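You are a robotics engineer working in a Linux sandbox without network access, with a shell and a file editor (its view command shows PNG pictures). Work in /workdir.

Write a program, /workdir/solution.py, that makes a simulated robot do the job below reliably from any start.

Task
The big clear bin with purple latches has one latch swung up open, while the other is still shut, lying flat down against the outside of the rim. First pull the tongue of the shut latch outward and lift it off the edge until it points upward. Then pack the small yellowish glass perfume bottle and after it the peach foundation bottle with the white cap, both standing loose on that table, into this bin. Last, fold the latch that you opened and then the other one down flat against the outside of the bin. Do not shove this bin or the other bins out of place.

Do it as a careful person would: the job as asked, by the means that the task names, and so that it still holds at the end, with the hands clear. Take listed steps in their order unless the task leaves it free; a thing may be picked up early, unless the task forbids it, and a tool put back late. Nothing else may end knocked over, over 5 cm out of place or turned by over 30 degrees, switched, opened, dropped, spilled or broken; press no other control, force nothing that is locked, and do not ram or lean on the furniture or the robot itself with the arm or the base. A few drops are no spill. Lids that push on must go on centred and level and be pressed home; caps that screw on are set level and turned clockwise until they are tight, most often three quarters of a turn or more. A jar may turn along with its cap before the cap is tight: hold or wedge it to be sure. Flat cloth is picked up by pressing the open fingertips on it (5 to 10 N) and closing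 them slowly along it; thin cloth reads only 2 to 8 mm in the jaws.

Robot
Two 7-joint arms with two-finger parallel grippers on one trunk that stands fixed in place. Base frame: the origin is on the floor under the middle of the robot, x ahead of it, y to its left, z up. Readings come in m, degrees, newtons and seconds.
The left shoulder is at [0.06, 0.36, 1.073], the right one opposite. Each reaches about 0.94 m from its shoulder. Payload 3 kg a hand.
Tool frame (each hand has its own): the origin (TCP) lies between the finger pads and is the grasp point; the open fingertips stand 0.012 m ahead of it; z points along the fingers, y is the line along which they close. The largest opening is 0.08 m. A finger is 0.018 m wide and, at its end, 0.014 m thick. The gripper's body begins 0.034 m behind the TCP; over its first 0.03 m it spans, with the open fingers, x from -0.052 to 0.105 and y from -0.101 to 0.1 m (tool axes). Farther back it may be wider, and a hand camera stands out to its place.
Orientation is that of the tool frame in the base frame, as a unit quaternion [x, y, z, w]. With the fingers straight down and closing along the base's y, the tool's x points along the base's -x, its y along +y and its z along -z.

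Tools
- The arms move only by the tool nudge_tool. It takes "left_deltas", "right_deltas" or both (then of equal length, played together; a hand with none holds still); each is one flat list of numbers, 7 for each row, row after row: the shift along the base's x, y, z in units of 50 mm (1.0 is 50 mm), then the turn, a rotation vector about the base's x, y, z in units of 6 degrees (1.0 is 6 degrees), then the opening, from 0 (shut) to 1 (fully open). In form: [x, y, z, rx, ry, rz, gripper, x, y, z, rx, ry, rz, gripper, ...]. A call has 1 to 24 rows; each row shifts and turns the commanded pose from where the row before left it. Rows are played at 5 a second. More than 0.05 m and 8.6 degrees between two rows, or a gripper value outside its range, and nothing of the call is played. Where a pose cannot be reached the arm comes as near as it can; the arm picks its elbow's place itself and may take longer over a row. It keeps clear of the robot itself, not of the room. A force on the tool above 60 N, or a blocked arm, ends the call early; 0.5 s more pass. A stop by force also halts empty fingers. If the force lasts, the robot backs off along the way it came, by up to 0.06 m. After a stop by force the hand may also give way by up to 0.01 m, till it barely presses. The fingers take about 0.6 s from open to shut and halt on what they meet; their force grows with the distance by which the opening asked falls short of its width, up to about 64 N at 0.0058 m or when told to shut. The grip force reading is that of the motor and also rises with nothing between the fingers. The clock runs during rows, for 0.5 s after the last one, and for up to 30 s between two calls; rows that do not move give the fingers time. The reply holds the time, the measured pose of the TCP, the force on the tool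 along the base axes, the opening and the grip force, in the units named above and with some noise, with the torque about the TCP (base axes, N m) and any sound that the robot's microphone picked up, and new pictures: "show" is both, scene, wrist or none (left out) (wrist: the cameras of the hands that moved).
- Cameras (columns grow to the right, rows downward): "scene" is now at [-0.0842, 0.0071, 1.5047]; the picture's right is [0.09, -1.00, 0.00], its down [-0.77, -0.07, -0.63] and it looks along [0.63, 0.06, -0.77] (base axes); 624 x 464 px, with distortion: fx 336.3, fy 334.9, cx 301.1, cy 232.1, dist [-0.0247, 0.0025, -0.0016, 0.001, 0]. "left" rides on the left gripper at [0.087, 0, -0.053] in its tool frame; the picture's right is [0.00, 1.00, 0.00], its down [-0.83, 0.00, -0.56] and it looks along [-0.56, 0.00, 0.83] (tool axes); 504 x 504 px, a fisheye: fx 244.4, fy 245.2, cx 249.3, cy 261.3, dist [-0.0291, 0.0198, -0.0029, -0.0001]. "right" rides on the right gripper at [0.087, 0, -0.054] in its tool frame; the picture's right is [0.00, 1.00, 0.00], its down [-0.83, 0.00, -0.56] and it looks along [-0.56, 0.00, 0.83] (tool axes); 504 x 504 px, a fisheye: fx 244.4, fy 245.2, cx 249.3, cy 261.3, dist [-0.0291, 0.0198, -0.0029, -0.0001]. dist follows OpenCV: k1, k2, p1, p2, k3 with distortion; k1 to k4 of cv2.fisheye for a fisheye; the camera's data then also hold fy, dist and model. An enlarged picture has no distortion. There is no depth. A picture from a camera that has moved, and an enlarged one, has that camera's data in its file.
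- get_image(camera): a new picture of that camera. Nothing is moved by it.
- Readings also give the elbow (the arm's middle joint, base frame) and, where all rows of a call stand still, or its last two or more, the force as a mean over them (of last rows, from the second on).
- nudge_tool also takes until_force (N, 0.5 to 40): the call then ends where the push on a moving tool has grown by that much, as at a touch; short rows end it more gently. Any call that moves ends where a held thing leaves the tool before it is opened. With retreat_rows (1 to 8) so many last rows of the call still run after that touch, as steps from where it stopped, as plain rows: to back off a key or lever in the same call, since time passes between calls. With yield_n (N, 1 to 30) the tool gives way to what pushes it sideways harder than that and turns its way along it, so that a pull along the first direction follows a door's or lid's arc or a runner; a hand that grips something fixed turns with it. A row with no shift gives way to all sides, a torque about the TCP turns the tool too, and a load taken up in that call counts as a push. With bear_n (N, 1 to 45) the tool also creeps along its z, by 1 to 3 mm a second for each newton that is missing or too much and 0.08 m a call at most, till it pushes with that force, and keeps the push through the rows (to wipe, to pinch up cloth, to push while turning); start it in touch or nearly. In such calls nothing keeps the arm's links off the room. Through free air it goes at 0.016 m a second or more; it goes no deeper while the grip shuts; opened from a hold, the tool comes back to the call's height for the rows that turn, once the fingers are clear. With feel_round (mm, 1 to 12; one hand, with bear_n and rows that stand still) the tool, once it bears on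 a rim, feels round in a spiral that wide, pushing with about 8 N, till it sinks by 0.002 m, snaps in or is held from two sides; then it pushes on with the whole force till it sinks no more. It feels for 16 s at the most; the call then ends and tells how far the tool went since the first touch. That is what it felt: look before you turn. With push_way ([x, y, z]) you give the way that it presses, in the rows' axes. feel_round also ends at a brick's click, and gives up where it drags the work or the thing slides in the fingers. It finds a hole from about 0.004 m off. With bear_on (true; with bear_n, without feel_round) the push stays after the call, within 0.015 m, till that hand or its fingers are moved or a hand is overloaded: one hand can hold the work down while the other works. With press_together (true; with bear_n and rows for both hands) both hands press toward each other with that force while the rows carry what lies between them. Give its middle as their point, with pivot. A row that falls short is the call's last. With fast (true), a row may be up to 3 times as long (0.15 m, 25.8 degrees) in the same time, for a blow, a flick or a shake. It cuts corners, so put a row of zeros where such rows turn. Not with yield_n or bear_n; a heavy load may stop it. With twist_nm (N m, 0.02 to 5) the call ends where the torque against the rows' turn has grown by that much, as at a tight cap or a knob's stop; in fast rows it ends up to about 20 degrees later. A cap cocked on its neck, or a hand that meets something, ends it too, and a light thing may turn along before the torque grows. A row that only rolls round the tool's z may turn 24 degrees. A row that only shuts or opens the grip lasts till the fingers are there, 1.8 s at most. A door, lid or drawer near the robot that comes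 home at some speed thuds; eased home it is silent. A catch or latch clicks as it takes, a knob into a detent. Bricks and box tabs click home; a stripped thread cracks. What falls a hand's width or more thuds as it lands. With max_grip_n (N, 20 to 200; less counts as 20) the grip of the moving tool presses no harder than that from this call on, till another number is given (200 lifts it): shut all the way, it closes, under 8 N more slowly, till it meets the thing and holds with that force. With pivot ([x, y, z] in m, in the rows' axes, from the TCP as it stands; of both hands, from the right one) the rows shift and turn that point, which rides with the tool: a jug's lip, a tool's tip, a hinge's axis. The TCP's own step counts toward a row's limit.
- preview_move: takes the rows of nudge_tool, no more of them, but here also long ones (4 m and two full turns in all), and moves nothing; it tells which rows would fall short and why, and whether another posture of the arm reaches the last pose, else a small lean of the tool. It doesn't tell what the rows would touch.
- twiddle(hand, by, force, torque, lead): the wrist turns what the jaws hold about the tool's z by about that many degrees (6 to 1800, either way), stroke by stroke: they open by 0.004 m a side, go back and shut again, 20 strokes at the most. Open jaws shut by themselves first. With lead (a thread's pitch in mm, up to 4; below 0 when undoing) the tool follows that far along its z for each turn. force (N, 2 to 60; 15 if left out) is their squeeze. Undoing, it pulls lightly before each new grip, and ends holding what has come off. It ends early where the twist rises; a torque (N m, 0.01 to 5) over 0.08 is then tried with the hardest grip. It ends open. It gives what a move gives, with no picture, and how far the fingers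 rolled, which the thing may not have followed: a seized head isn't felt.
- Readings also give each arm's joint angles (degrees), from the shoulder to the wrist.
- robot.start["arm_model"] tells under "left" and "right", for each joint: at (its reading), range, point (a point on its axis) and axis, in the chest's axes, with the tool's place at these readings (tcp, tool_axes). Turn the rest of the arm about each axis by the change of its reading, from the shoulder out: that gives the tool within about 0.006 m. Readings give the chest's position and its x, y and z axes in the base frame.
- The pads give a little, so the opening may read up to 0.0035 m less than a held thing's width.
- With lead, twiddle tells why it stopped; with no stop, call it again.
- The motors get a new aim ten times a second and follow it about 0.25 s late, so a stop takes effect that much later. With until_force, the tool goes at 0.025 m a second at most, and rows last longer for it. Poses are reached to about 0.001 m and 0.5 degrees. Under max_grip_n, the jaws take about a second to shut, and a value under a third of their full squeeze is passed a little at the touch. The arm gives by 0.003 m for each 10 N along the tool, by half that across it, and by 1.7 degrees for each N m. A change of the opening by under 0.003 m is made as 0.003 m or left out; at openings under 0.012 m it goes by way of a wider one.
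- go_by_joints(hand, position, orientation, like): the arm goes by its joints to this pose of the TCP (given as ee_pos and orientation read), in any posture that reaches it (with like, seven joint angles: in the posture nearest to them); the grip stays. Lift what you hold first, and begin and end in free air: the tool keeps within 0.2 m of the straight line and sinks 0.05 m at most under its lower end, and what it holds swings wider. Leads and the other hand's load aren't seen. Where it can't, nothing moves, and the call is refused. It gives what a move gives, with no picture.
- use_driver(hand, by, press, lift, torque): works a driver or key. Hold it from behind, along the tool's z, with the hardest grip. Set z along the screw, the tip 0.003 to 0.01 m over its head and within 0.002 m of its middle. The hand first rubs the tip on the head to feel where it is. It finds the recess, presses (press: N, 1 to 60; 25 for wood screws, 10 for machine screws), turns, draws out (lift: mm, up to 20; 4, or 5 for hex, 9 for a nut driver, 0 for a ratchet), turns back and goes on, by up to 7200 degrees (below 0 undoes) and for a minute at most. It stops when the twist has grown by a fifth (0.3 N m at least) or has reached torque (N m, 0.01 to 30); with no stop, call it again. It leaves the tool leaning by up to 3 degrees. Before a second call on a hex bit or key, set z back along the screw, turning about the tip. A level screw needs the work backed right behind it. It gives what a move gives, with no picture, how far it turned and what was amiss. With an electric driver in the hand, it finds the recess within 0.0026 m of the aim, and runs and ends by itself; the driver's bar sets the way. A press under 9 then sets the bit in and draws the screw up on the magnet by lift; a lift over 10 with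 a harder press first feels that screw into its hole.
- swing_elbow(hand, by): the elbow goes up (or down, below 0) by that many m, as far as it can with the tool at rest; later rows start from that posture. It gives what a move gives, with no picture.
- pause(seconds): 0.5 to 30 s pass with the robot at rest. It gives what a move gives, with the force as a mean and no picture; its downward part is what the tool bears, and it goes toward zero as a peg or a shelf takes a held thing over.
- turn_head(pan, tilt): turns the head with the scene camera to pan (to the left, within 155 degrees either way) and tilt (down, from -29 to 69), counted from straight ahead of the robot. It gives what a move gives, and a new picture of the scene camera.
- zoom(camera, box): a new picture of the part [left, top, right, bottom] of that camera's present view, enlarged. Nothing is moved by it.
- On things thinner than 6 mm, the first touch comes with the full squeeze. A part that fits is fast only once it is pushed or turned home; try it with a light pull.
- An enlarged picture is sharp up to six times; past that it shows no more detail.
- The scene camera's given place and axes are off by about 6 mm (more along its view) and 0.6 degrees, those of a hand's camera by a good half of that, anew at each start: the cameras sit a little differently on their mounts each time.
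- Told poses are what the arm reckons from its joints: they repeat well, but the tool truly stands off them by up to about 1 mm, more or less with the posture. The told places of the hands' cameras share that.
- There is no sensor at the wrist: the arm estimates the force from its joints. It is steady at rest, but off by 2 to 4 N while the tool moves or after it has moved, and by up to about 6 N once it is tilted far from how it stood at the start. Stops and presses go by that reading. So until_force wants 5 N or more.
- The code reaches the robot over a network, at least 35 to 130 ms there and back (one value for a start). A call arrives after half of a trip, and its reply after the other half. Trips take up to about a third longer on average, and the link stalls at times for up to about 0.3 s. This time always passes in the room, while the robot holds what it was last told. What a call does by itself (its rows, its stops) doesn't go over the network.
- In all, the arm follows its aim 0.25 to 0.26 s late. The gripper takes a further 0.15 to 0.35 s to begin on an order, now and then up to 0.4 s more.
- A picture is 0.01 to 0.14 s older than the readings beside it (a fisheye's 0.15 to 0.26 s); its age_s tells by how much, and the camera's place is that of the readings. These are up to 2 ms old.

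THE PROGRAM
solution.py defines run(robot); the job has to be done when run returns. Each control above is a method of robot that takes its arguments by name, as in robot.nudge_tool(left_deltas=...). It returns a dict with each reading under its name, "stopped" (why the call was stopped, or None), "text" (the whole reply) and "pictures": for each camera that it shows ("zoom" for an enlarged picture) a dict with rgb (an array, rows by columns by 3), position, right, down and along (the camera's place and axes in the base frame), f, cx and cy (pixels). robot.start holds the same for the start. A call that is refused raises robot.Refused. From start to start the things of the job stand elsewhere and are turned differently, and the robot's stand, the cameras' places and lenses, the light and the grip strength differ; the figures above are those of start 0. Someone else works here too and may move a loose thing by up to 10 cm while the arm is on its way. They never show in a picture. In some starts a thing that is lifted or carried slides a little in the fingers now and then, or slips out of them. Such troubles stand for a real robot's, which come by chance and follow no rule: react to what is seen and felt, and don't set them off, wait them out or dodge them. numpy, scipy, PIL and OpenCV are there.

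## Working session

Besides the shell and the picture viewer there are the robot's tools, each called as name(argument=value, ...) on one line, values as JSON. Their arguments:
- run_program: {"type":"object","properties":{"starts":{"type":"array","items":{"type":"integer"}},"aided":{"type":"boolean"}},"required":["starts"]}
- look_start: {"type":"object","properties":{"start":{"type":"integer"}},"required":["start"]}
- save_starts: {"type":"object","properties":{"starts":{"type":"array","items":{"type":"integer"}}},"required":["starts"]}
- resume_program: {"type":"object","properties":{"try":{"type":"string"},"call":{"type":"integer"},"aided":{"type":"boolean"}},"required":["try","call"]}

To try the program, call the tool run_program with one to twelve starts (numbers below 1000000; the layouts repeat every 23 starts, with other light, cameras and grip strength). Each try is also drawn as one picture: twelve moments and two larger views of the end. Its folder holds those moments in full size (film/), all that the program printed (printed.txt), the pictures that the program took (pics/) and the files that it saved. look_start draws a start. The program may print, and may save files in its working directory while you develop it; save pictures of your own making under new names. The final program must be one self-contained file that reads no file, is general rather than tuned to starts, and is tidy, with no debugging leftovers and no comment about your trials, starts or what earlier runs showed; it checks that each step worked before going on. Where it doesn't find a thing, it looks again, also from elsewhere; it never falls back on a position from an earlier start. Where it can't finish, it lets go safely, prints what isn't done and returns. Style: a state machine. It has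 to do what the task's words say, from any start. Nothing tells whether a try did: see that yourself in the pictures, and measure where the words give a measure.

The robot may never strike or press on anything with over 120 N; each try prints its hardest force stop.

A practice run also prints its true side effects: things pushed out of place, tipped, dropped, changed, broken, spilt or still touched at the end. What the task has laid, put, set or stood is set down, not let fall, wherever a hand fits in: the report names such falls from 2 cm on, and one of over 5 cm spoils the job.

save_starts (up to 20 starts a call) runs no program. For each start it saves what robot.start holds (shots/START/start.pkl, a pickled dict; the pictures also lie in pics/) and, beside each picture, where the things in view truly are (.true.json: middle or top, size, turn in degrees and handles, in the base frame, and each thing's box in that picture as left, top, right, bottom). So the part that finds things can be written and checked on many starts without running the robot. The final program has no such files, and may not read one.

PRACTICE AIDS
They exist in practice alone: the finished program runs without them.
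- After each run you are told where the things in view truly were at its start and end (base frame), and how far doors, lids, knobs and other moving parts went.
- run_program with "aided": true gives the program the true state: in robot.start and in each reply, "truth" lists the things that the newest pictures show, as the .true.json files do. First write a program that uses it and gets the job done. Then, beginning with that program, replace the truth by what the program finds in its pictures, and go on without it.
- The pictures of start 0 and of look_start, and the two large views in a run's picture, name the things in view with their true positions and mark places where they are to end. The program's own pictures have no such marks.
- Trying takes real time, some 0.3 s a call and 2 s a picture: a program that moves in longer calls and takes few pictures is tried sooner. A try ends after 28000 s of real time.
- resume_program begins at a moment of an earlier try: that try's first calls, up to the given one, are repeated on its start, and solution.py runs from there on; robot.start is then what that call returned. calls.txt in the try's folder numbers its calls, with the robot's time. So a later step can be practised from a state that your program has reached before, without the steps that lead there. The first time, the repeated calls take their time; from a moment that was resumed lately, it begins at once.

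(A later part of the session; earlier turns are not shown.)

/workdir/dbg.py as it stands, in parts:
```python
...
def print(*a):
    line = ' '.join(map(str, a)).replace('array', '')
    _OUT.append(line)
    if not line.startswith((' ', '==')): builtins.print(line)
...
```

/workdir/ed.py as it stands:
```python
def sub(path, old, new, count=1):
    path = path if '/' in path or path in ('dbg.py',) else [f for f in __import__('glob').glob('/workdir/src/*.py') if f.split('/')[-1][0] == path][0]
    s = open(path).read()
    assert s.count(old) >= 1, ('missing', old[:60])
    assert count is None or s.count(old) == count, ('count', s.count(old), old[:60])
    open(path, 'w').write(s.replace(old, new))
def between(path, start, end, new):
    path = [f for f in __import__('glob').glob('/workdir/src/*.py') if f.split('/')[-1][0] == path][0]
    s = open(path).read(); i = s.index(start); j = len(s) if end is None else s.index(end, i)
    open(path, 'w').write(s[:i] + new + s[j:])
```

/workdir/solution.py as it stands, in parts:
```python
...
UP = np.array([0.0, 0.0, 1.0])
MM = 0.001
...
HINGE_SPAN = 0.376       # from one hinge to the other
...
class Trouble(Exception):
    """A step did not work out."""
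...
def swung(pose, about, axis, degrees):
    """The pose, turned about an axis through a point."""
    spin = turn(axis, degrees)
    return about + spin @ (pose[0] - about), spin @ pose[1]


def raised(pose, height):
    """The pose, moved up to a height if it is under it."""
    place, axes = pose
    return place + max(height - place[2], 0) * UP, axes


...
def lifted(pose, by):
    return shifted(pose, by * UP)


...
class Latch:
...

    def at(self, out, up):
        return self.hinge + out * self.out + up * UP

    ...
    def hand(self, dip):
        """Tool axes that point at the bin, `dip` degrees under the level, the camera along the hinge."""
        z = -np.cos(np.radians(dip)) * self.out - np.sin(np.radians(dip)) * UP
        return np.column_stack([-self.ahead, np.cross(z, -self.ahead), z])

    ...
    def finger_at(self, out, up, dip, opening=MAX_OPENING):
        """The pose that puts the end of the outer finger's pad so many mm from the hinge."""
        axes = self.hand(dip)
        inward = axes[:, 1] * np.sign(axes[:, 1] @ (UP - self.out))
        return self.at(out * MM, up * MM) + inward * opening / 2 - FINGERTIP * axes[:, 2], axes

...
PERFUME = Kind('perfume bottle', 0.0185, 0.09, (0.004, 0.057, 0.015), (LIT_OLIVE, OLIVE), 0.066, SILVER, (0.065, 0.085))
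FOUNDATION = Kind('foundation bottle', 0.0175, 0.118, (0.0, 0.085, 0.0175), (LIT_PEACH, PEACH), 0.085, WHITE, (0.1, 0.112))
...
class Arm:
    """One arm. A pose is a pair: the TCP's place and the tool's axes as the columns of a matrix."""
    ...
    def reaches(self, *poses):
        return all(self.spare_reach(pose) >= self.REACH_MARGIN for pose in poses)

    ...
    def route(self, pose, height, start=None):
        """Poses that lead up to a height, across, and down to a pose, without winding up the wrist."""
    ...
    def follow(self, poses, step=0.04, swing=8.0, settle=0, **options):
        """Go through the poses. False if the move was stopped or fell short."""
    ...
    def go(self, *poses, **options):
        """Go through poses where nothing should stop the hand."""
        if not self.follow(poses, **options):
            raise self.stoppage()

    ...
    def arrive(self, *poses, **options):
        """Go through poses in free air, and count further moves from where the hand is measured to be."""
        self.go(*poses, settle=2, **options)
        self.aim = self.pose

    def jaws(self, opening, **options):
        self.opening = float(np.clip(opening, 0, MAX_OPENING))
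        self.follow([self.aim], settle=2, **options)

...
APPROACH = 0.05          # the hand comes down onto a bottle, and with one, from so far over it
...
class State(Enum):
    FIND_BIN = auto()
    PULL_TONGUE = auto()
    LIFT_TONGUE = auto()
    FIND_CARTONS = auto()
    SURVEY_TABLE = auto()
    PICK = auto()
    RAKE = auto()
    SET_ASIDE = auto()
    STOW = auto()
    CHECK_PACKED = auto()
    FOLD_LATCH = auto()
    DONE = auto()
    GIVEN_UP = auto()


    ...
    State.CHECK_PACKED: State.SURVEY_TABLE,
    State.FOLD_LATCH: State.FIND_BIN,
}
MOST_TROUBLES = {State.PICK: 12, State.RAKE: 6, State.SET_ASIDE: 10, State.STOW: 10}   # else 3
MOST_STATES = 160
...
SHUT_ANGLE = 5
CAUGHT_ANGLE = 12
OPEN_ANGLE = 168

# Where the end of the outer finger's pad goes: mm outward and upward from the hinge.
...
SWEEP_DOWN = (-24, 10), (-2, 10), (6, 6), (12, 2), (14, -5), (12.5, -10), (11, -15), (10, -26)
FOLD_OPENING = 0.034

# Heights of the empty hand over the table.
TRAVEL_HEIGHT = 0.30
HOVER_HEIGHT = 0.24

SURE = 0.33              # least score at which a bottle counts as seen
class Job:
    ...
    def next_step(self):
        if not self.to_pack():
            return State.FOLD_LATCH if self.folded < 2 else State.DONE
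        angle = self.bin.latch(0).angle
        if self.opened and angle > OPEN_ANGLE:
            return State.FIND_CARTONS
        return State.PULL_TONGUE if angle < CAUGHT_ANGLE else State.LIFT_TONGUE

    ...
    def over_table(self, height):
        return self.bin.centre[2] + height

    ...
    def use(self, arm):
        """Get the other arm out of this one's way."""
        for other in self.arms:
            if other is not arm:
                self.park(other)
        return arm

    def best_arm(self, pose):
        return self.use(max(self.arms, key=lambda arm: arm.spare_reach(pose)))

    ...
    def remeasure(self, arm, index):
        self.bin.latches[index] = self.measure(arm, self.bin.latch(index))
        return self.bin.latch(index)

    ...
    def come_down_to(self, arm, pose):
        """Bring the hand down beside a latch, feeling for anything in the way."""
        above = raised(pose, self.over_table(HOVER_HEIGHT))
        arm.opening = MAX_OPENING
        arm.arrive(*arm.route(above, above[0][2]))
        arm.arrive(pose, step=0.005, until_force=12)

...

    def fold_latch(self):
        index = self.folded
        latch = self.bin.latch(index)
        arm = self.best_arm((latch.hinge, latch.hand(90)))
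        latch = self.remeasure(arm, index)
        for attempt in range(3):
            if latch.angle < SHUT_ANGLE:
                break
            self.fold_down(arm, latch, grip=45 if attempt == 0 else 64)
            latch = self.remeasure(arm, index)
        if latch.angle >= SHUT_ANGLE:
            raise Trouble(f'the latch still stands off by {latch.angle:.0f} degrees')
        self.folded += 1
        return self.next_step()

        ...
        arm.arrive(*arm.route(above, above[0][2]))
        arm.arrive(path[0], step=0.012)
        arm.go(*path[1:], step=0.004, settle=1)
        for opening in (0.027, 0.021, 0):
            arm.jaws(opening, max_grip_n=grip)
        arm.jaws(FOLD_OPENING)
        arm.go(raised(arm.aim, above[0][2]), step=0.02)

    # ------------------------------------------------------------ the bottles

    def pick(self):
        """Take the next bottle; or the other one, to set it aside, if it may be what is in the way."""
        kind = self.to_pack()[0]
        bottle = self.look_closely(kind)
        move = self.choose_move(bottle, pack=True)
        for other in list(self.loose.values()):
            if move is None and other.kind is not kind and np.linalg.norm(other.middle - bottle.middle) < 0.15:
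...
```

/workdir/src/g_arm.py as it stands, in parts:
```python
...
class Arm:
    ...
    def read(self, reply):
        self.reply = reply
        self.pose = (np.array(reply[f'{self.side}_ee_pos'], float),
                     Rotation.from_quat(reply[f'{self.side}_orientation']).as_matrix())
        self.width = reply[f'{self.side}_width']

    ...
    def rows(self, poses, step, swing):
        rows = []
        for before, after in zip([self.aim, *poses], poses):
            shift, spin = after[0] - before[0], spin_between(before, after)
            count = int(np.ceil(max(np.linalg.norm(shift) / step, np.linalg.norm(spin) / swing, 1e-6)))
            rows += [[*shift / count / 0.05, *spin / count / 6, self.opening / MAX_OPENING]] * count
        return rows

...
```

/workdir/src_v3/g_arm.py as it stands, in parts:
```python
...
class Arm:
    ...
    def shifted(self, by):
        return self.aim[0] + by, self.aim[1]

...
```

View /workdir/v/a.png

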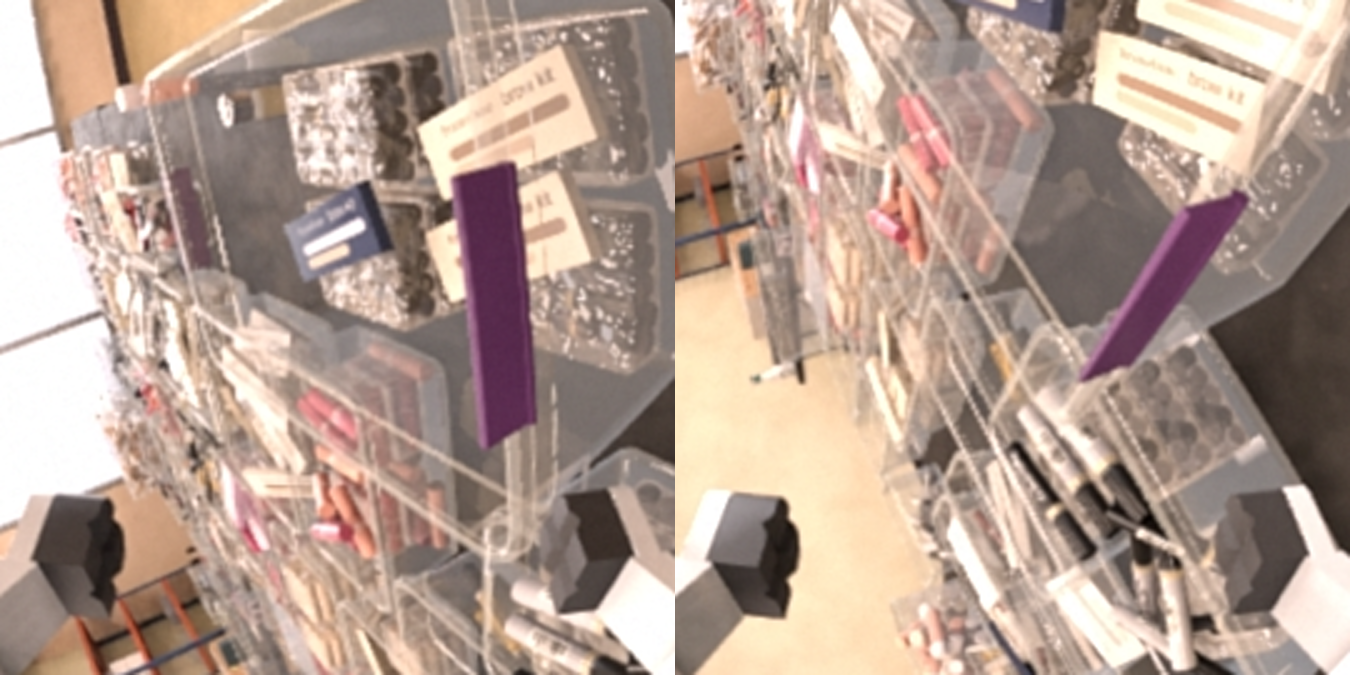

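```bash
cd /workdir && python3 - <<'EOF'
from ed import *
sub('j', "    FOLD_LATCH = auto()\n", "    FOLD_LATCH = auto()\n    PRESS_HOME = auto()\n")
sub('j', "    State.FOLD_LATCH: State.FIND_BIN,\n", "    State.FOLD_LATCH: State.FIND_BIN,\n    State.PRESS_HOME: State.FIND_BIN,\n")
sub('j', "MOST_TROUBLES = {State.PICK: 12, State.RAKE: 6, State.SET_ASIDE: 10, State.STOW: 10}   # else 3",
 "MOST_TROUBLES = {State.PICK: 12, State.RAKE: 6, State.SET_ASIDE: 10, State.STOW: 10, State.FOLD_LATCH: 5}   # else 3")
sub('j', "CAUGHT_ANGLE = 12\n", "CAUGHT_ANGLE = 12\nHANGING_ANGLE = 25\n")
sub('j', "FOLD_OPENING = 0.034\n", "FOLD_OPENING = 0.034\n# To press it home, and to back the bin's other end meanwhile:\nPRESS_IN = (22, -19), (-24, -19)\nBACK_UP = (22, -11), (2, -11)\nPRESS_DIP = 70\n")
between('j', "    def fold_latch(self):", "    # ------------------------------------------------------------ the bottles", '''    def latch_to_fold(self):
        """The latch whose turn it is, measured anew, and the arm that saw it."""
        latch = self.bin.latch(self.folded)
        arm = self.best_arm((latch.hinge, latch.hand(90)))
        return self.remeasure(arm, self.folded), arm

    def note_folded(self, latch):
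        if latch.angle >= SHUT_ANGLE:
            raise Trouble(f'the latch still stands off by {latch.angle:.0f} degrees')
        self.folded += 1
        return self.next_step()

    def fold_latch(self):
        latch, arm = self.latch_to_fold()
        if latch.angle >= SHUT_ANGLE:
            self.fold_down(arm, latch)
            latch, _ = self.latch_to_fold()
        return State.PRESS_HOME if SHUT_ANGLE <= latch.angle < HANGING_ANGLE else self.note_folded(latch)

    def fold_down(self, arm, latch):
        """Push the tongue out and down with one finger, then squeeze it home against the wall."""
        for along in (0, 0.015, 0.03):
            at = latch.nearer(along)
            above = at.finger_at(SWEEP_DOWN[0][0], 45, 90, FOLD_OPENING)
            path = [at.finger_at(*point, 90, FOLD_OPENING) for point in SWEEP_DOWN]
            if arm.reaches(above, *path, raised(path[-1], above[0][2])):
                break
        arm.opening = FOLD_OPENING
        arm.arrive(*arm.route(above, above[0][2]))
        arm.arrive(path[0], step=0.012)
        arm.go(*path[1:], step=0.004, settle=1)
        for opening in (0.027, 0.021, 0):
            arm.jaws(opening, max_grip_n=45)
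        arm.jaws(FOLD_OPENING)
        arm.go(raised(arm.aim, above[0][2]), step=0.02)

    def press_home(self):
        """Where the catch is too stiff for the jaws, one arm pushes the tongue and the other backs the bin."""
        latch = self.bin.latch(self.folded)
        other_end = Latch(latch.at(-HINGE_SPAN, 0), -latch.out, 0.0)
        presser, backer = self.arms if latch.out[1] > 0 else self.arms[::-1]
        before, pressed = self.push_path(presser, latch, PRESS_IN, 0.032)
        behind, backing = self.push_path(backer, other_end, BACK_UP, 0.09)
        self.come_down_to(self.use(backer), behind)
        try:
            backer.go(backing, step=0.003)
            self.come_down_to(presser, before)
            presser.follow([pressed], step=0.002, until_force=38)
            presser.go(before, step=0.003)
        finally:
            backer.follow([behind, raised(behind, self.over_table(HOVER_HEIGHT))], step=0.008)
        return self.note_folded(self.latch_to_fold()[0])

    @staticmethod
    def push_path(arm, latch, points, most_along):
        """Poses for a push on an end of the bin, as central and as little leaned as the arm's reach allows."""
        for lean, along in product((0, 12, 24, 34), (0, most_along)):
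            at = latch.nearer(along)
            about = at.at(0, points[0][1] * MM)
            path = [swung(at.finger_at(*point, PRESS_DIP), about, np.cross(at.ahead, UP), lean) for point in points]
            if arm.reaches(lifted(path[0], 0.06), *path):
                return path
        raise Trouble(f'the {arm.side} hand does not reach its end of the bin')

''')
sub('c', '''    def at(self, out, up):''', '''    def nearer(self, by):
        """The latch, taken at a point of its hinge that is nearer to the robot."""
        return replace(self, hinge=self.hinge - by * self.ahead)

    def at(self, out, up):''')
EOF
cat > only_latch.py <<'EOF'

Job.find_cartons = lambda self: (self.packed.update({PERFUME: None, FOUNDATION: None}), State.FOLD_LATCH)[1]
EOF
cat > nosqueeze.py <<'EOF'

_jaws = Arm.jaws
def _j(self, opening, **k):
    _jaws(self, max(opening, 0.0215), **k)
Arm.jaws = _j
EOF
cat > pressdbg.py <<'EOF'

_fo2 = Arm.follow
def _f2(self, poses, **k):
    r = _fo2(self, poses, **k)
    if k.get('until_force') == 38 or k.get('step') == 0.003:
        print('    press', self.side, r, [(np.array(self.reply[s + '_ee_pos']), np.array(self.reply[s + '_force'])) for s in ('left', 'right')], [(t['now'], t['pivot']) for t in self.reply.get('truth', []) if 'pivot' in t])
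    return r
Arm.follow = _f2
EOF
cat src/*.py dbg.py only_latch.py nosqueeze.py pressdbg.py > solution.py
```

```text
(no output)
```

run_program(starts=[2301,2302], aided=true)

```text
start 2301: the program ran to its end; ended at 460 s after 331 calls; force stops 0; side effects: none; picture: runs/035_start2301/film.png
truly, at the start (base frame, m): purple bin latch middle [0.72, 0.071, 0.918], turned to 0.0 degrees (shut 0.0, open 180.0); slim perfume bottle middle [0.638, 0.015, 0.794], turned -141.0 degrees; brow kit bin middle [0.707, 0.259, 0.839], turned 4.0 degrees; peach foundation bottle middle [0.599, -0.31, 0.808], turned 139.0 degrees; purple bin latch middle [0.693, 0.446, 0.934], turned to 180.0 degrees (shut 0.0, open 180.0); cream brow kit middle [0.662, 0.32, 0.795], turned 112.0 degrees; mascara bag middle [0.647, 0.338, 0.771], turned 95.0 degrees
truly, at the end (base frame, m): purple bin latch middle [0.719, 0.089, 0.918], turned to 11.5 degrees (shut 0.0, open 180.0); slim perfume bottle middle [0.638, 0.015, 0.794], turned -141.0 degrees; brow kit bin middle [0.705, 0.279, 0.839], turned 4.0 degrees; peach foundation bottle middle [0.599, -0.31, 0.808], turned 139.0 degrees; purple bin latch middle [0.691, 0.47, 0.934], turned to 153.4 degrees (shut 0.0, open 180.0); wand concealer bag middle [0.108, 0.786, 0.919], turned 15.0 degrees; wand concealer bag middle [0.37, 0.737, 0.844], turned 165.0 degrees; wand concealer bag middle [0.409, 0.839, 0.899], turned 0.0 degrees; wand concealer bag middle [0.53, 0.76, 0.906], turned -23.0 degrees; wand concealer bag middle [0.104, 0.783, 0.883], turned 106.0 degrees; wand concealer bag middle [0.17, 0.792, 0.845], turned 14.0 degrees; lip balm bag middle [0.233, 0.683, 0.796], turned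 -178.0 degrees; wand concealer bag middle [0.494, 0.739, 0.85], turned 1.0 degrees; wand concealer bag middle [0.381, 0.862, 0.866], turned 177.0 degrees; wand concealer bag middle [0.271, 0.768, 0.804], turned -47.0 degrees; wand concealer bag middle [0.233, 0.757, 0.801], turned -87.0 degrees
truly, parts that move: purple bin latch turns from 0 (shut) to 180 (open) degrees: 0 at the start, 0 to 0 on the way, 0 at the end; purple bin latch turns from 0 (shut) to 180 (open) degrees: 180 at the start, 180 to 180 on the way, 180 at the end; purple bin latch turns from 0 (shut) to 180 (open) degrees: 0 at the start, 0 to 0 on the way, 0 at the end; purple bin latch turns from 0 (shut) to 180 (open) degrees: 180 at the start, 180 to 180 on the way, 180 at the end; purple bin latch turns from 0 (shut) to 180 (open) degrees: 0.2 at the start, 0.2 to 0.2 on the way, 0.2 at the end; purple bin latch turns from 0 (shut) to 180 (open) degrees: 180 at the start, 180 to 180 on the way, 180 at the end; purple bin latch turns from 0 (shut) to 180 (open) degrees: 30.7 at the start, 17 to 180 on the way, 17 at the end; purple bin latch turns from 0 (shut) to 180 (open) degrees: 180 at the start, 180 to 180 on the way, 180 at the end
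PRESS_HOME: the latch still stands off by 11 degrees
PRESS_HOME: the latch still stands off by 11 degrees
PRESS_HOME: the latch still stands off by 11 degrees
Not done: fold the latch that was shut; fold the other latch.

start 2302: the program ran to its end; ended at 422 s after 309 calls; force stops 0; side effects: none; picture: runs/035_start2302/film.png
truly, at the start (base frame, m): purple bin latch middle [0.502, -0.427, 0.917], turned to 0.0 degrees (shut 0.0, open 180.0); slim perfume bottle middle [0.391, -0.733, 0.794], turned -149.0 degrees; brow kit bin middle [0.645, -0.305, 0.839], turned -50.0 degrees; peach foundation bottle middle [0.252, -0.697, 0.808], turned -75.0 degrees; purple bin latch middle [0.789, -0.184, 0.934], turned to 180.0 degrees (shut 0.0, open 180.0); navy brow kit middle [0.593, -0.391, 0.831], turned 58.0 degrees
truly, at the end (base frame, m): purple bin latch middle [0.523, -0.419, 0.918], turned to 11.5 degrees (shut 0.0, open 180.0); slim perfume bottle middle [0.391, -0.733, 0.794], turned -149.0 degrees; brow kit bin middle [0.668, -0.296, 0.839], turned -50.0 degrees; peach foundation bottle middle [0.252, -0.697, 0.808], turned -75.0 degrees; purple bin latch middle [0.811, -0.175, 0.934], turned to 180.0 degrees (shut 0.0, open 180.0)
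truly, parts that move: purple bin latch turns from 0 (shut) to 180 (open) degrees: 0 at the start, 0 to 0 on the way, -0 at the end; purple bin latch turns from 0 (shut) to 180 (open) degrees: 180 at the start, 180 to 180 on the way, 180 at the end; purple bin latch turns from 0 (shut) to 180 (open) degrees: 0.3 at the start, 0.3 to 0.3 on the way, 0.3 at the end; purple bin latch turns from 0 (shut) to 180 (open) degrees: 180 at the start, 180 to 180 on the way, 180 at the end; purple bin latch turns from 0 (shut) to 180 (open) degrees: 34.4 at the start, 12.4 to 180 on the way, 12.4 at the end; purple bin latch turns from 0 (shut) to 180 (open) degrees: 180 at the start, 180 to 180 on the way, 180 at the end; purple bin latch turns from 0 (shut) to 180 (open) degrees: 11.3 at the start, 11.3 to 11.5 on the way, 11.5 at the end; purple bin latch turns from 0 (shut) to 180 (open) degrees: 180 at the start, 180 to 180 on the way, 180 at the end
PRESS_HOME: the latch still stands off by 10 degrees
PRESS_HOME: the latch still stands off by 11 degrees
PRESS_HOME: the latch still stands off by 11 degrees
Not done: fold the latch that was shut; fold the other latch.
```

```bash
cd /workdir && for d in runs/035_*; do echo $d; sed -n '/== fold_latch/,$p' $d/trace.txt | grep -v "lean" | cut -c1-220| head -22; done
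```

```text
runs/035_start2301
== fold_latch t=113
   latch 3 [0.719 0.076 0.927] 181.5 [(([ 0.2, -0.8,  0.8]), 180.0)]
   latch 3 [0.72  0.077 0.925] 11.5 [(([ 0.7, -1.3, -0.5]), 11.5)]
== press_home t=156
    press left True [(([0.696, 0.421, 0.94 ]), ([-0.8,  3.7,  0.8])), (([ 0.301, -0.619,  1.222]), ([ 0.6, -0.2, -1.1]))] [(11.5, [0.719, 0.078, 0.926]), (180.0, [0.693, 0.453, 0.926])]
    press right True [(([0.695, 0.432, 0.938]), ([-0.3, 21.8, -4. ])), (([0.72 , 0.122, 0.931]), ([  2.8, -22.9,   0.2]))] [(8.7, [0.721, 0.092, 0.926]), (152.5, [0.691, 0.467, 0.926])]
    press right True [(([0.696, 0.422, 0.939]), ([-0.2,  5.2, -2.4])), (([0.717, 0.089, 0.931]), ([0.4, 1.9, 1.1]))] [(11.5, [0.717, 0.082, 0.926]), (154.1, [0.692, 0.457, 0.926])]
   latch 3 [0.718 0.081 0.926] 11.3 [(([ 1.1, -1.1, -0.1]), 11.5)]
PRESS_HOME: the latch still stands off by 11 degrees
== find_bin t=203
   latch 3 [0.692 0.457 0.927] 155.6 [(([ 0.1, -0.2,  0.9]), 156.8)]
   latch 3 [0.719 0.082 0.924] 11.2 [(([ 2.5,  0.3, -2.2]), 11.5)]
== fold_latch t=240
   latch 3 [0.718 0.081 0.926] 11.8 [(([ 0.9, -1.2,  0.4]), 11.5)]
   latch 3 [0.718 0.081 0.925] 11.1 [(([ 1.1, -0.9, -0.6]), 11.5)]
== press_home t=283
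    press left True [(([0.694, 0.425, 0.939]), ([-1. ,  1.7,  0.2])), (([ 0.3  , -0.619,  1.222]), ([ 0.2, -0.2,  0.7]))] [(11.5, [0.717, 0.082, 0.926]), (156.7, [0.692, 0.457, 0.926])]
    press right True [(([0.694, 0.437, 0.939]), ([-0.2, 21. , -2.1])), (([0.72 , 0.127, 0.931]), ([  0.9, -23.7,   0.1]))] [(8.5, [0.721, 0.097, 0.926]), (154.7, [0.691, 0.471, 0.926])]
    press right True [(([0.694, 0.427, 0.939]), ([ 0.7,  6.3, -0.5])), (([0.718, 0.092, 0.932]), ([ 0. ,  2.3, -1.6]))] [(11.5, [0.718, 0.087, 0.926]), (152.6, [0.692, 0.462, 0.926])]
   latch 3 [0.719 0.086 0.925] 11.0 [(([ 1.2, -1.5, -0.6]), 11.5)]
PRESS_HOME: the latch still stands off by 11 degrees
== find_bin t=330
runs/035_start2302
== fold_latch t=99
   latch 3 [ 0.504 -0.426  0.927] 180.2 [(([ 0.2, -1.2,  1.4]), 180.0)]
   latch 3 [ 0.505 -0.425  0.927] 10.4 [(([-1. , -1.4,  0.9]), 11.5)]
== press_home t=136
    press left True [(([ 0.702, -0.126,  0.938]), ([-1.2, -1.2,  0. ])), (([ 0.3  , -0.62 ,  1.222]), ([ 1. , -0.6,  0.5]))] [(11.5, [0.506, -0.424, 0.926]), (180.0, [0.799, -0.189, 0.926])]
    press right True [(([ 0.711, -0.113,  0.938]), ([10.6, 15.7, -3.5])), (([ 0.545, -0.396,  0.932]), ([-14. , -20.8,   0.4]))] [(8.9, [0.521, -0.413, 0.926]), (180.0, [0.811, -0.173, 0.926])]
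    press right True [(([ 0.703, -0.124,  0.938]), ([ 0.7,  2.2, -2.5])), (([ 0.514, -0.419,  0.933]), ([0. , 0.3, 1.5]))] [(11.5, [0.51, -0.423, 0.926]), (180.0, [0.802, -0.185, 0.926])]
   latch 3 [ 0.509 -0.424  0.927] 10.4 [(([-0.6, -1.1,  0.6]), 11.5)]
PRESS_HOME: the latch still stands off by 10 degrees
== find_bin t=185
   latch 3 [ 0.802 -0.186  0.929] 180.5 [(([-0.3,  0.4,  2.8]), 180.0)]
   latch 3 [ 0.51  -0.425  0.927] 11.2 [(([-0. , -2. ,  0.6]), 11.5)]
== fold_latch t=214
   latch 3 [ 0.509 -0.424  0.927] 10.2 [(([-1. , -1.1,  1.1]), 11.5)]
   latch 3 [ 0.51  -0.423  0.927] 10.3 [(([-1. , -1.5,  0.7]), 11.5)]
== press_home t=252
    press left True [(([ 0.714, -0.128,  0.938]), ([0.1, 1.2, 1.3])), (([ 0.3  , -0.62 ,  1.223]), ([0.5, 0.7, 1.5]))] [(11.5, [0.511, -0.422, 0.926]), (180.0, [0.802, -0.185, 0.926])]
    press right True [(([ 0.722, -0.117,  0.938]), ([10. , 14.8, -2.1])), (([ 0.55 , -0.393,  0.934]), ([ -8.6, -13.1,   0.7]))] [(10.1, [0.528, -0.412, 0.926]), (180.0, [0.815, -0.169, 0.926])]
    press right True [(([ 0.715, -0.127,  0.938]), ([ 0.6,  3. , -3. ])), (([ 0.519, -0.415,  0.933]), ([1.1, 1. , 1.6]))] [(11.5, [0.518, -0.42, 0.926]), (180.0, [0.807, -0.18, 0.926])]
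   latch 3 [ 0.517 -0.422  0.927] 10.5 [(([-0.6, -1.6,  0.6]), 11.5)]
PRESS_HOME: the latch still stands off by 11 degrees
== find_bin t=301
```

```bash
cd /workdir && python3 - <<'EOF'
from ed import *
sub('j', "PRESS_IN = (22, -19), (-24, -19)\nBACK_UP = (22, -11), (2, -11)\nPRESS_DIP = 70\n", "PRESS_FROM = 16, -19\nBACK_FROM = 7, -11\nPRESS_DIP = 70\nPRESS_TRAVEL = 0.038\n")
between('j', "    def press_home(self):", "    # ------------------------------------------------------------ the bottles", '''    def press_home(self):
        """Where the catch is too stiff for the jaws, one arm pushes the tongue and the other backs the bin."""
        latch = self.bin.latch(self.folded)
        other_end = Latch(latch.at(-HINGE_SPAN, 0), -latch.out, 0.0)
        presser, backer = self.arms if latch.out[1] > 0 else self.arms[::-1]
        poses = {backer: self.push_pose(backer, other_end, BACK_FROM, (0.064, 0.09)),
                 presser: self.push_pose(presser, latch, PRESS_FROM, (0.03,))}
        self.use(backer)
        for arm, pose in poses.items():
            self.come_down_to(arm, pose)
        inward = {presser: -PRESS_TRAVEL * latch.out, backer: PRESS_TRAVEL * latch.out}
        shift_together(self.robot, inward, until_force=38)
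        shift_together(self.robot, {arm: -shift for arm, shift in inward.items()})
        for arm in self.arms:
            arm.arrive(raised(arm.aim, self.over_table(HOVER_HEIGHT)), step=0.02)
        return self.note_folded(self.latch_to_fold()[0])

    @staticmethod
    def push_pose(arm, latch, point, alongs):
        """A pose from which to push on an end of the bin, leaned no more than the arm's reach calls for."""
        for lean, along in product((0, 12, 24, 34), alongs):
            at = latch.nearer(along)
            pose = swung(at.finger_at(*point, PRESS_DIP), at.at(0, point[1] * MM), np.cross(at.ahead, UP), lean)
            if arm.reaches(pose, lifted(pose, APPROACH)):
                return pose
        raise Trouble(f'the {arm.side} hand does not reach its end of the bin')

''')
open('src/g_arm.py','a').write('''

def shift_together(robot, shifts, **options):
    """Shift both hands at once, slowly."""
    deltas = {}
    for arm, shift in shifts.items():
        step = np.linalg.norm(shift) / (Arm.ROWS_PER_CALL - 0.5)
        deltas.update(arm.deltas(arm.rows([shifted(arm.aim, shift)], step, 1)))
    reply = robot.nudge_tool(**deltas, **options)
    for arm in shifts:
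        arm.read(reply)
        arm.aim = arm.pose
''')
EOF
cat > pressdbg.py <<'EOF'

_st = shift_together
def shift_together(robot, shifts, **k):
    _st(robot, shifts, **k); r = next(iter(shifts)).reply; t = r['text']
    print('    press', [(np.array(r[s + '_ee_pos']), np.array(r[s + '_force']), r[s + '_width']) for s in ('left', 'right')], [(t['now'], t['pivot']) for t in r.get('truth', []) if 'pivot' in t], str(r['stopped'])[:40], t[t.find('ound') - 1:][:50].split('\n')[0] if 'ound' in t else '')
EOF
cat src/*.py dbg.py only_latch.py nosqueeze.py pressdbg.py > solution.py
```

```text
(no output)
```

run_program(starts=[2301,2302], aided=true)

```text
start 2301: the program ran to its end; ended at 292 s after 209 calls; force stops 1, the hardest at 60 N; side effects: none; picture: runs/036_start2301/film.png
truly, at the start (base frame, m): purple bin latch middle [0.72, 0.071, 0.918], turned to 0.0 degrees (shut 0.0, open 180.0); slim perfume bottle middle [0.638, 0.015, 0.794], turned -141.0 degrees; brow kit bin middle [0.707, 0.259, 0.839], turned 4.0 degrees; peach foundation bottle middle [0.599, -0.31, 0.808], turned 139.0 degrees; purple bin latch middle [0.693, 0.446, 0.934], turned to 180.0 degrees (shut 0.0, open 180.0); cream brow kit middle [0.662, 0.32, 0.795], turned 112.0 degrees; mascara bag middle [0.647, 0.338, 0.771], turned 95.0 degrees
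truly, at the end (base frame, m): purple bin latch middle [0.73, 0.074, 0.918], turned to 0.0 degrees (shut 0.0, open 180.0); slim perfume bottle middle [0.638, 0.015, 0.794], turned -141.0 degrees; brow kit bin middle [0.711, 0.261, 0.839], turned 6.0 degrees; peach foundation bottle middle [0.599, -0.31, 0.808], turned 139.0 degrees; purple bin latch middle [0.692, 0.448, 0.918], turned to 0.0 degrees (shut 0.0, open 180.0); wand concealer bag middle [0.108, 0.786, 0.919], turned 15.0 degrees; wand concealer bag middle [0.104, 0.783, 0.883], turned 106.0 degrees; wand concealer bag middle [0.17, 0.792, 0.845], turned 14.0 degrees
truly, parts that move: purple bin latch turns from 0 (shut) to 180 (open) degrees: 0 at the start, 0 to 0.1 on the way, 0.1 at the end; purple bin latch turns from 0 (shut) to 180 (open) degrees: 180 at the start, 180 to 180 on the way, 180 at the end; purple bin latch turns from 0 (shut) to 180 (open) degrees: 24.9 at the start, 15.7 to 180 on the way, 15.7 at the end; purple bin latch turns from 0 (shut) to 180 (open) degrees: 180 at the start, 180 to 180 on the way, 180 at the end; purple bin latch turns from 0 (shut) to 180 (open) degrees: 11.3 at the start, 11.2 to 11.5 on the way, 11.5 at the end; purple bin latch turns from 0 (shut) to 180 (open) degrees: 180 at the start, 180 to 180 on the way, 180 at the end; purple bin latch turns from 0 (shut) to 180 (open) degrees: 0 at the start, 0 to 0 on the way, 0 at the end; purple bin latch turns from 0 (shut) to 180 (open) degrees: 180 at the start, 11.4 to 180 on the way, 11.4 at the end
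Done.

start 2302: the program ran to its end; ended at 529 s after 391 calls; force stops 1, the hardest at 60 N; side effects: none; picture: runs/036_start2302/film.png
truly, at the start (base frame, m): purple bin latch middle [0.502, -0.427, 0.917], turned to 0.0 degrees (shut 0.0, open 180.0); slim perfume bottle middle [0.391, -0.733, 0.794], turned -149.0 degrees; brow kit bin middle [0.645, -0.305, 0.839], turned -50.0 degrees; peach foundation bottle middle [0.252, -0.697, 0.808], turned -75.0 degrees; purple bin latch middle [0.789, -0.184, 0.934], turned to 180.0 degrees (shut 0.0, open 180.0); navy brow kit middle [0.593, -0.391, 0.831], turned 58.0 degrees
truly, at the end (base frame, m): purple bin latch middle [0.505, -0.428, 0.917], turned to 0.0 degrees (shut 0.0, open 180.0); slim perfume bottle middle [0.391, -0.733, 0.794], turned -149.0 degrees; brow kit bin middle [0.647, -0.305, 0.839], turned -49.0 degrees; peach foundation bottle middle [0.252, -0.697, 0.808], turned -75.0 degrees; purple bin latch middle [0.789, -0.182, 0.917], turned to 0.0 degrees (shut 0.0, open 180.0)
truly, parts that move: purple bin latch turns from 0 (shut) to 180 (open) degrees: 0 at the start, 0 to 11.5 on the way, 11.5 at the end; purple bin latch turns from 0 (shut) to 180 (open) degrees: 180 at the start, 180 to 180 on the way, 180 at the end; purple bin latch turns from 0 (shut) to 180 (open) degrees: 0.2 at the start, 0.2 to 0.2 on the way, 0.2 at the end; purple bin latch turns from 0 (shut) to 180 (open) degrees: 180 at the start, 180 to 180 on the way, 180 at the end; purple bin latch turns from 0 (shut) to 180 (open) degrees: 24.4 at the start, 14.6 to 179.4 on the way, 14.6 at the end; purple bin latch turns from 0 (shut) to 180 (open) degrees: 180 at the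 start, 180 to 180 on the way, 180 at the end; purple bin latch turns from 0 (shut) to 180 (open) degrees: 180 at the start, 180 to 180 on the way, 180 at the end; purple bin latch turns from 0 (shut) to 180 (open) degrees: -0 at the start, -0 to -0 on the way, -0 at the end
PRESS_HOME: the left hand does not reach its end of the bin
FIND_BIN: the latch is not seen clearly
FIND_BIN: the latch is not seen clearly
PRESS_HOME: the latch still stands off by 10 degrees
Done.
```

```bash
cd /workdir && for d in runs/036_*; do echo $d; sed -n '/== fold_latch/,$p' $d/trace.txt | grep -v "lean" | cut -c1-330| head -18; done
```

```text
runs/036_start2301
== fold_latch t=114
   latch 3 [0.721 0.076 0.926] 181.2 [(([ 0.7, -0.4, -0.1]), 180.0)]
   latch 3 [0.72  0.076 0.926] 11.2 [(([ 0.4, -1.4, -0. ]), 11.5)]
== press_home t=158
    press [(([0.632, 0.405, 0.939]), ([ 0.7,  1.1, -0.1]), 0.08), (([0.695, 0.103, 0.93 ]), ([ 0.3,  0.4, -0.3]), 0.08)] [(0.0, [0.728, 0.075, 0.926]), (180.0, [0.691, 0.449, 0.926])] stopped in row 22 (left hand): the force 
    press [(([0.63 , 0.444, 0.939]), ([-0.1, -0.2, -1.2]), 0.08), (([0.697, 0.065, 0.93 ]), ([ 0.8,  1.5, -0.1]), 0.08)] [(0.0, [0.728, 0.075, 0.926]), (180.0, [0.691, 0.449, 0.926])] None 
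   latch 3 [0.728 0.074 0.927] 0.4 [(([ 0.1, -1.4,  1. ]), 0.0)]
== fold_latch t=204
   latch 3 [0.691 0.448 0.926] 179.9 [(([-0.3, -0.7,  0.4]), 180.0)]
   latch 3 [0.691 0.447 0.927] 11.0 [(([-0.4, -0.2,  1.1]), 11.4)]
== press_home t=241
    press [(([0.665, 0.413, 0.933]), ([-0.1,  3.1, -1.3]), 0.08), (([0.663, 0.105, 0.94 ]), ([0. , 0.9, 0.2]), 0.08)] [(0.0, [0.73, 0.074, 0.926]), (-0.0, [0.691, 0.448, 0.926])] stopped in row 18 (left hand): the force 
    press [(([0.66 , 0.451, 0.933]), ([ 0.9,  1.9, -1.2]), 0.08), (([0.667, 0.067, 0.94 ]), ([-0.1,  2.5, -0.8]), 0.08)] [(0.0, [0.73, 0.074, 0.926]), (0.0, [0.692, 0.448, 0.926])] None 
   latch 3 [0.691 0.448 0.928] -0.8 [(([-0.9, -0.5,  1.8]), 0.0)]
Done.
runs/036_start2302
== fold_latch t=99
   latch 3 [ 0.501 -0.429  0.928] 178.9 [(([-1. , -1.3,  1.7]), 179.4)]
   latch 3 [ 0.502 -0.429  0.926] 9.4 [(([-0.4, -2.5, -0.1]), 11.5)]
== press_home t=136
    press [(([ 0.709, -0.147,  0.937]), ([-1.2, -0.7, -0.4]), 0.08), (([ 0.512, -0.387,  0.93 ]), ([-2.8, -1.6,  2.4]), 0.08)] [(-0.0, [0.505, -0.429, 0.926]), (180.0, [0.794, -0.189, 0.926])] stopped in row 22 (right hand): the forc 
    press [(([ 0.739, -0.123,  0.937]), ([-2.3, -0.3, -1.8]), 0.08), (([ 0.483, -0.409,  0.931]), ([0.8, 0. , 1.7]), 0.08)] [(0.0, [0.505, -0.428, 0.926]), (180.0, [0.794, -0.188, 0.926])] None 
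   latch 3 [ 0.504 -0.43   0.927] -1.0 [(([-1.1, -2.4,  1.4]), 0.0)]
== fold_latch t=185
   latch 3 [ 0.793 -0.188  0.929] 180.0 [(([-0.8, -0.3,  2.9]), 180.0)]
   latch 3 [ 0.791 -0.19   0.929] 10.6 [(([-1.4, -0.3,  2.7]), 11.5)]
== press_home t=223
PRESS_HOME: the left hand does not reach its end of the bin
== find_bin t=223
FIND_BIN: the latch is not seen clearly
== find_bin t=249
FIND_BIN: the latch is not seen clearly
== find_bin t=270
    cannot left [ 0.756 -0.104  1.021] [np.float64(-0.006)]
```

```bash
cd /workdir && sed -n '/== find_bin t=223/,$p' runs/036_start2302/trace.txt | grep -v "lean" | cut -c1-330; head -8 runs/036_start2302/trace.txt; awk '$2>222 && $2<272' runs/036_start2302/calls.txt | grep -E "image|head" | tr '\n' ';'
```

```text
== find_bin t=223
FIND_BIN: the latch is not seen clearly
== find_bin t=249
FIND_BIN: the latch is not seen clearly
== find_bin t=270
    cannot left [ 0.756 -0.104  1.021] [np.float64(-0.006)]
   latch 5 [ 0.793 -0.192  0.925] 11.5 [(([ 0.5, -1.6, -0.9]), 11.5)]
   latch 3 [ 0.502 -0.433  0.926] -1.0 [(([-0.5, -2.4,  0.3]), 0.0)]
== fold_latch t=314
   latch 3 [ 0.791 -0.19   0.929] 10.4 [(([-1.2, -0.3,  2.8]), 11.5)]
   latch 3 [ 0.787 -0.192  0.929] 10.4 [(([-0.7, -0.3,  2.6]), 11.5)]
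== press_home t=352
    press [(([ 0.739, -0.172,  0.93 ]), ([1.1, 1.9, 1.4]), 0.08), (([ 0.492, -0.359,  0.941]), ([-4.1, -2.6,  1.2]), 0.08)] [(0.0, [0.503, -0.43, 0.926]), (11.1, [0.789, -0.187, 0.926])] stopped in row 21 (right hand): the forc 
    press [(([ 0.767, -0.148,  0.929]), ([-0.8,  0.5, -0.7]), 0.08), (([ 0.464, -0.382,  0.942]), ([1.5, 0.1, 0.9]), 0.08)] [(0.0, [0.503, -0.43, 0.926]), (11.4, [0.789, -0.187, 0.926])] None 
   latch 3 [ 0.788 -0.187  0.928] 10.0 [(([-0.6, -0.4,  1.9]), 11.4)]
PRESS_HOME: the latch still stands off by 10 degrees
== find_bin t=398
   latch 3 [ 0.79  -0.188  0.925] 11.5 [(([ 0.9, -1.1, -0.9]), 11.4)]
   latch 3 [ 0.502 -0.433  0.927] -1.3 [(([-0.6, -3. ,  0.5]), 0.0)]
== fold_latch t=437
   latch 3 [ 0.788 -0.187  0.928] 9.9 [(([-0.6, -0. ,  2.4]), 11.4)]
   latch 3 [ 0.786 -0.189  0.929] 10.2 [(([-1.1, -0.7,  2.7]), 11.5)]
== press_home t=475
    press [(([ 0.737, -0.169,  0.929]), ([-2.8,  1.3, -1.6]), 0.08), (([ 0.493, -0.356,  0.941]), ([-0.7,  0.5,  2.5]), 0.0797)] [(0.0, [0.505, -0.428, 0.926]), (0.0, [0.789, -0.182, 0.926])] stopped in row 21 (right hand): the forc 
    press [(([ 0.766, -0.144,  0.929]), ([-0.9, -0.1, -0.6]), 0.08), (([ 0.465, -0.381,  0.941]), ([1.2, 0.8, 1.2]), 0.0797)] [(0.0, [0.505, -0.428, 0.926]), (0.0, [0.789, -0.182, 0.926])] None 
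   latch 3 [ 0.789 -0.183  0.929] -1.1 [(([-0.4, -0.8,  2.6]), 0.0)]
Done.
== find_bin t=0
    cannot right [ 0.763 -0.17   1.052] [np.float64(-0.023)]
   latch 5 [ 0.788 -0.184  0.93 ] 180.7 [(([-1. ,  0.2,  4. ]), 180.0)]
   latch 3 [ 0.502 -0.429  0.907] 177.2 [(([  0.3,  -1.5, -19.4]), 0.0)]
== pull_tongue t=34
   latch 3 [ 0.501 -0.429  0.928] -1.0 [(([-1.5, -1.7,  1.7]), 0.0)]
    right True [ 0.536 -0.401  0.915] to [ 0.536 -0.401  0.917] lean 27 w 80.0 [ 0.3  1.5 -4.6] tq 0.64 g 0 None 
   latch 3 [ 0.5   -0.43   0.927] 22.5 [(([-1.5, -2. ,  1. ]), 24.4)]
168 223.4 s get_image;170 229.0 s get_image;171 229.1 s get_image;172 230.6 s turn_head;173 232.1 s turn_head;174 233.9 s turn_head;175 236.1 s turn_head;176 238.6 s turn_head;180 243.2 s get_image;184 245.9 s get_image;188 248.7 s get_image;190 251.1 s get_image;191 251.2 s get_image;192 253.0 s turn_head;193 254.4 s turn_head;194 256.2 s turn_head;195 258.4 s turn_head;196 260.9 s turn_head;200 264.8 s get_image;204 267.6 s get_image;208 270.3 s get_image;
```

```bash
cd /workdir && ls runs/036_start2302/pics | grep png | awk -F_ '$1>=168 && $1<=210' | tr '\n' ' '; python3 - <<'EOF'
import glob,cv2,numpy as np
fs=[f for f in sorted(glob.glob('/workdir/runs/036_start2302/pics/*.png')) if 169<=int(f.split('/')[-1][:3])<=189]
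print(fs)
ims=[cv2.resize(cv2.imread(f),(378,378)) for f in fs]
while len(ims)%5: ims.append(ims[0]*0)
cv2.imwrite('/workdir/v/a.png',np.vstack([np.hstack(ims[i:i+5]) for i in range(0,len(ims),5)]))
EOF
```

```text
171_right.png 175_right.png 189_right.png 193_right.png 197_right.png 200_left.png 201_right.png 202_scene.png 203_scene.png 204_scene.png 205_scene.png 206_scene.png 210_right.png ['/workdir/runs/036_start2302/pics/171_right.png', '/workdir/runs/036_start2302/pics/175_right.png', '/workdir/runs/036_start2302/pics/189_right.png']
```

View /workdir/v/a.png

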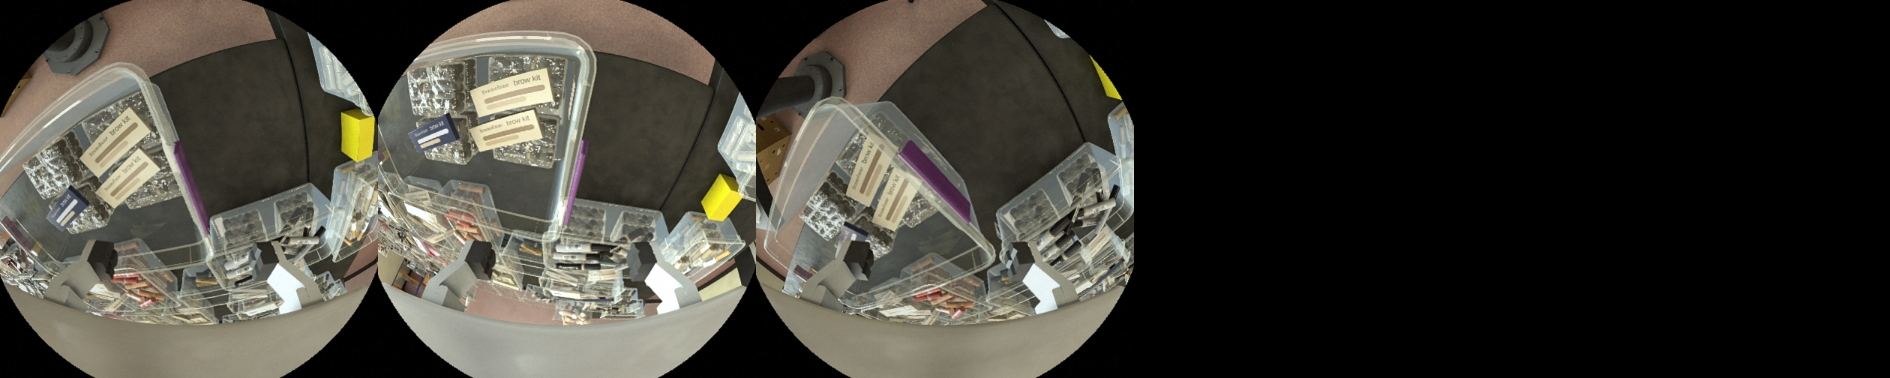

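```bash
cd /workdir && python3 - <<'EOF'
import glob,cv2,numpy as np
fs=[f for f in sorted(glob.glob('/workdir/runs/036_start2302/pics/*.png')) if 200<=int(f.split('/')[-1][:3])<=218]
print([f[-13:] for f in fs])
ims=[cv2.resize(cv2.imread(f),(378,378)) for f in fs]
while len(ims)%5: ims.append(ims[0]*0)
cv2.imwrite('/workdir/v/a.png',np.vstack([np.hstack(ims[i:i+5]) for i in range(0,len(ims),5)]))
EOF
cat runs/036_start2302/pics/203_scene.json | head -c 600; cat src/b_picture.py
```

```text
['/200_left.png', '201_right.png', '202_scene.png', '203_scene.png', '204_scene.png', '205_scene.png', '206_scene.png', '210_right.png', '214_right.png', '218_right.png']
{"position": [-0.0901, -0.0428, 1.5128], "right": [-0.5002, -0.8659, 0.0], "down": [-0.6126, 0.3538, -0.7068], "along": [0.612, -0.3535, -0.7074], "f": 340.2, "cx": 301.1, "cy": 232.1, "fy": 338.8, "dist": [-0.0247, 0.0025, -0.0016, 0.001, 0], "model": "radial", "age_s": 0.053}

# ---------------------------------------------------------------- pictures

class Picture:
    """A picture with its camera. `mount` (shift, rotation vector) corrects the camera's told pose."""

    def __init__(self, data, mount=np.zeros(6)):
        self.rgb = data['rgb'].astype(np.float32)
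        self.focal = np.array([data['f'], data.get('fy', data['f'])])
        self.centre = np.array([data['cx'], data['cy']])
        self.dist = np.asarray(data.get('dist', np.zeros(5)), float)
        self.fisheye = data.get('model') == 'fisheye'
        self.told_eye = np.asarray(data['position'], float)
        self.told_axes = unit([data['right'], data['down'], data['along']]).T
        self.eye, self.axes = self.pose(mount)

    def pose(self, mount):
        return (self.told_eye + self.told_axes @ mount[:3],
                self.told_axes @ Rotation.from_rotvec(mount[3:]).as_matrix())

    def project(self, points):
        """Pixels of points (..., 3); far outside the picture for those the lens cannot see."""
        x, y, z = np.moveaxis((np.asarray(points) - self.eye) @ self.axes, -1, 0)
        r = np.hypot(x, y) + 1e-12
        angle, k = np.arctan2(r, z), self.dist
        if self.fisheye:
            bent = angle * np.polyval([k[3], k[2], k[1], k[0], 1], angle ** 2)
        else:
            slope = np.tan(np.minimum(angle, 1.2))
            bent = slope * np.polyval([k[4], k[1], k[0], 1], slope ** 2)
        pixels = np.stack([x, y], -1) * (bent / r)[..., None] * self.focal + self.centre
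        return np.where((angle < 1.1)[..., None], pixels, -1000.0)

    def local_rays(self, pixels):
        """Directions of pixels (n, 2) in the camera's own axes."""
        matrix = np.array([[self.focal[0], 0, self.centre[0]], [0, self.focal[1], self.centre[1]], [0, 0, 1]])
        pixels = np.asarray(pixels, float).reshape(-1, 1, 2)
        if self.fisheye:
            flat = cv2.fisheye.undistortPoints(pixels, matrix, self.dist[:4])
        else:
            flat = cv2.undistortPoints(pixels, matrix, self.dist)
        return unit(np.column_stack([flat.reshape(-1, 2), np.ones(len(flat))]))

    def rays(self, pixels):
        return self.local_rays(pixels) @ self.axes.T

    def sample(self, layer, points, outside=0.0):
        """Values of a layer of this picture where the points (..., 3) appear."""
        x, y = np.moveaxis(self.project(points), -1, 0)
        seen = (x >= 0) & (y >= 0) & (x < layer.shape[1] - 1) & (y < layer.shape[0] - 1)
        x, y = np.where(seen, x, 0), np.where(seen, y, 0)
        i, j = y.astype(int), x.astype(int)
        fy, fx = y - i, x - j
        value = ((layer[i, j] * (1 - fx) + layer[i, j + 1] * fx) * (1 - fy)
                 + (layer[i + 1, j] * (1 - fx) + layer[i + 1, j + 1] * fx) * fy)
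        return np.where(seen, value, outside)

    def unobstructed(self):
        """A layer that is 1 where neither the lens's rim nor the gripper is in the picture."""
        offsets = (np.dstack(np.indices(self.rgb.shape[:2])[::-1]) - self.centre) / self.focal
        if not self.fisheye:
            return np.ones(offsets.shape[:2])
        between_fingers = np.abs(offsets[..., 0]) < 0.24
        return 1.0 * (np.linalg.norm(offsets, axis=2) < 0.95) * (offsets[..., 1] < 0.27 + 0.3 * between_fingers)

    def cast(self):
        """The typical red, green and blue of the picture, as shares of its green."""
        pixels = self.rgb[::4, ::4].reshape(-1, 3) + 6
        pixels = pixels[pixels.max(1) >= min(36, pixels.max())]
        return np.median(pixels / pixels[:, 1:2], axis=0)

    def tints(self, restore_highlights=False):
        """Layers of log(red / green), log(blue / green) and log(green)."""
        levels = cv2.GaussianBlur(self.rgb, (0, 0), 0.7) + 6
        if restore_highlights:
            levels = (-np.log1p(-(levels / 280) ** 2.2)) ** (1 / 2.2)
        red, green, blue = cv2.split(np.log(levels))
        return np.dstack([red - green, blue - green, green])


def blobs(mask, least_area):
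    """The connected parts of a mask, each as a mask of its own."""
    count, labels, stats, _ = cv2.connectedComponentsWithStats(mask.astype(np.uint8))
    return [labels == i for i in range(1, count) if stats[i, cv2.CC_STAT_AREA] >= least_area]


def centroid(mask):
    return np.array([columns.mean(), rows.mean()])
```

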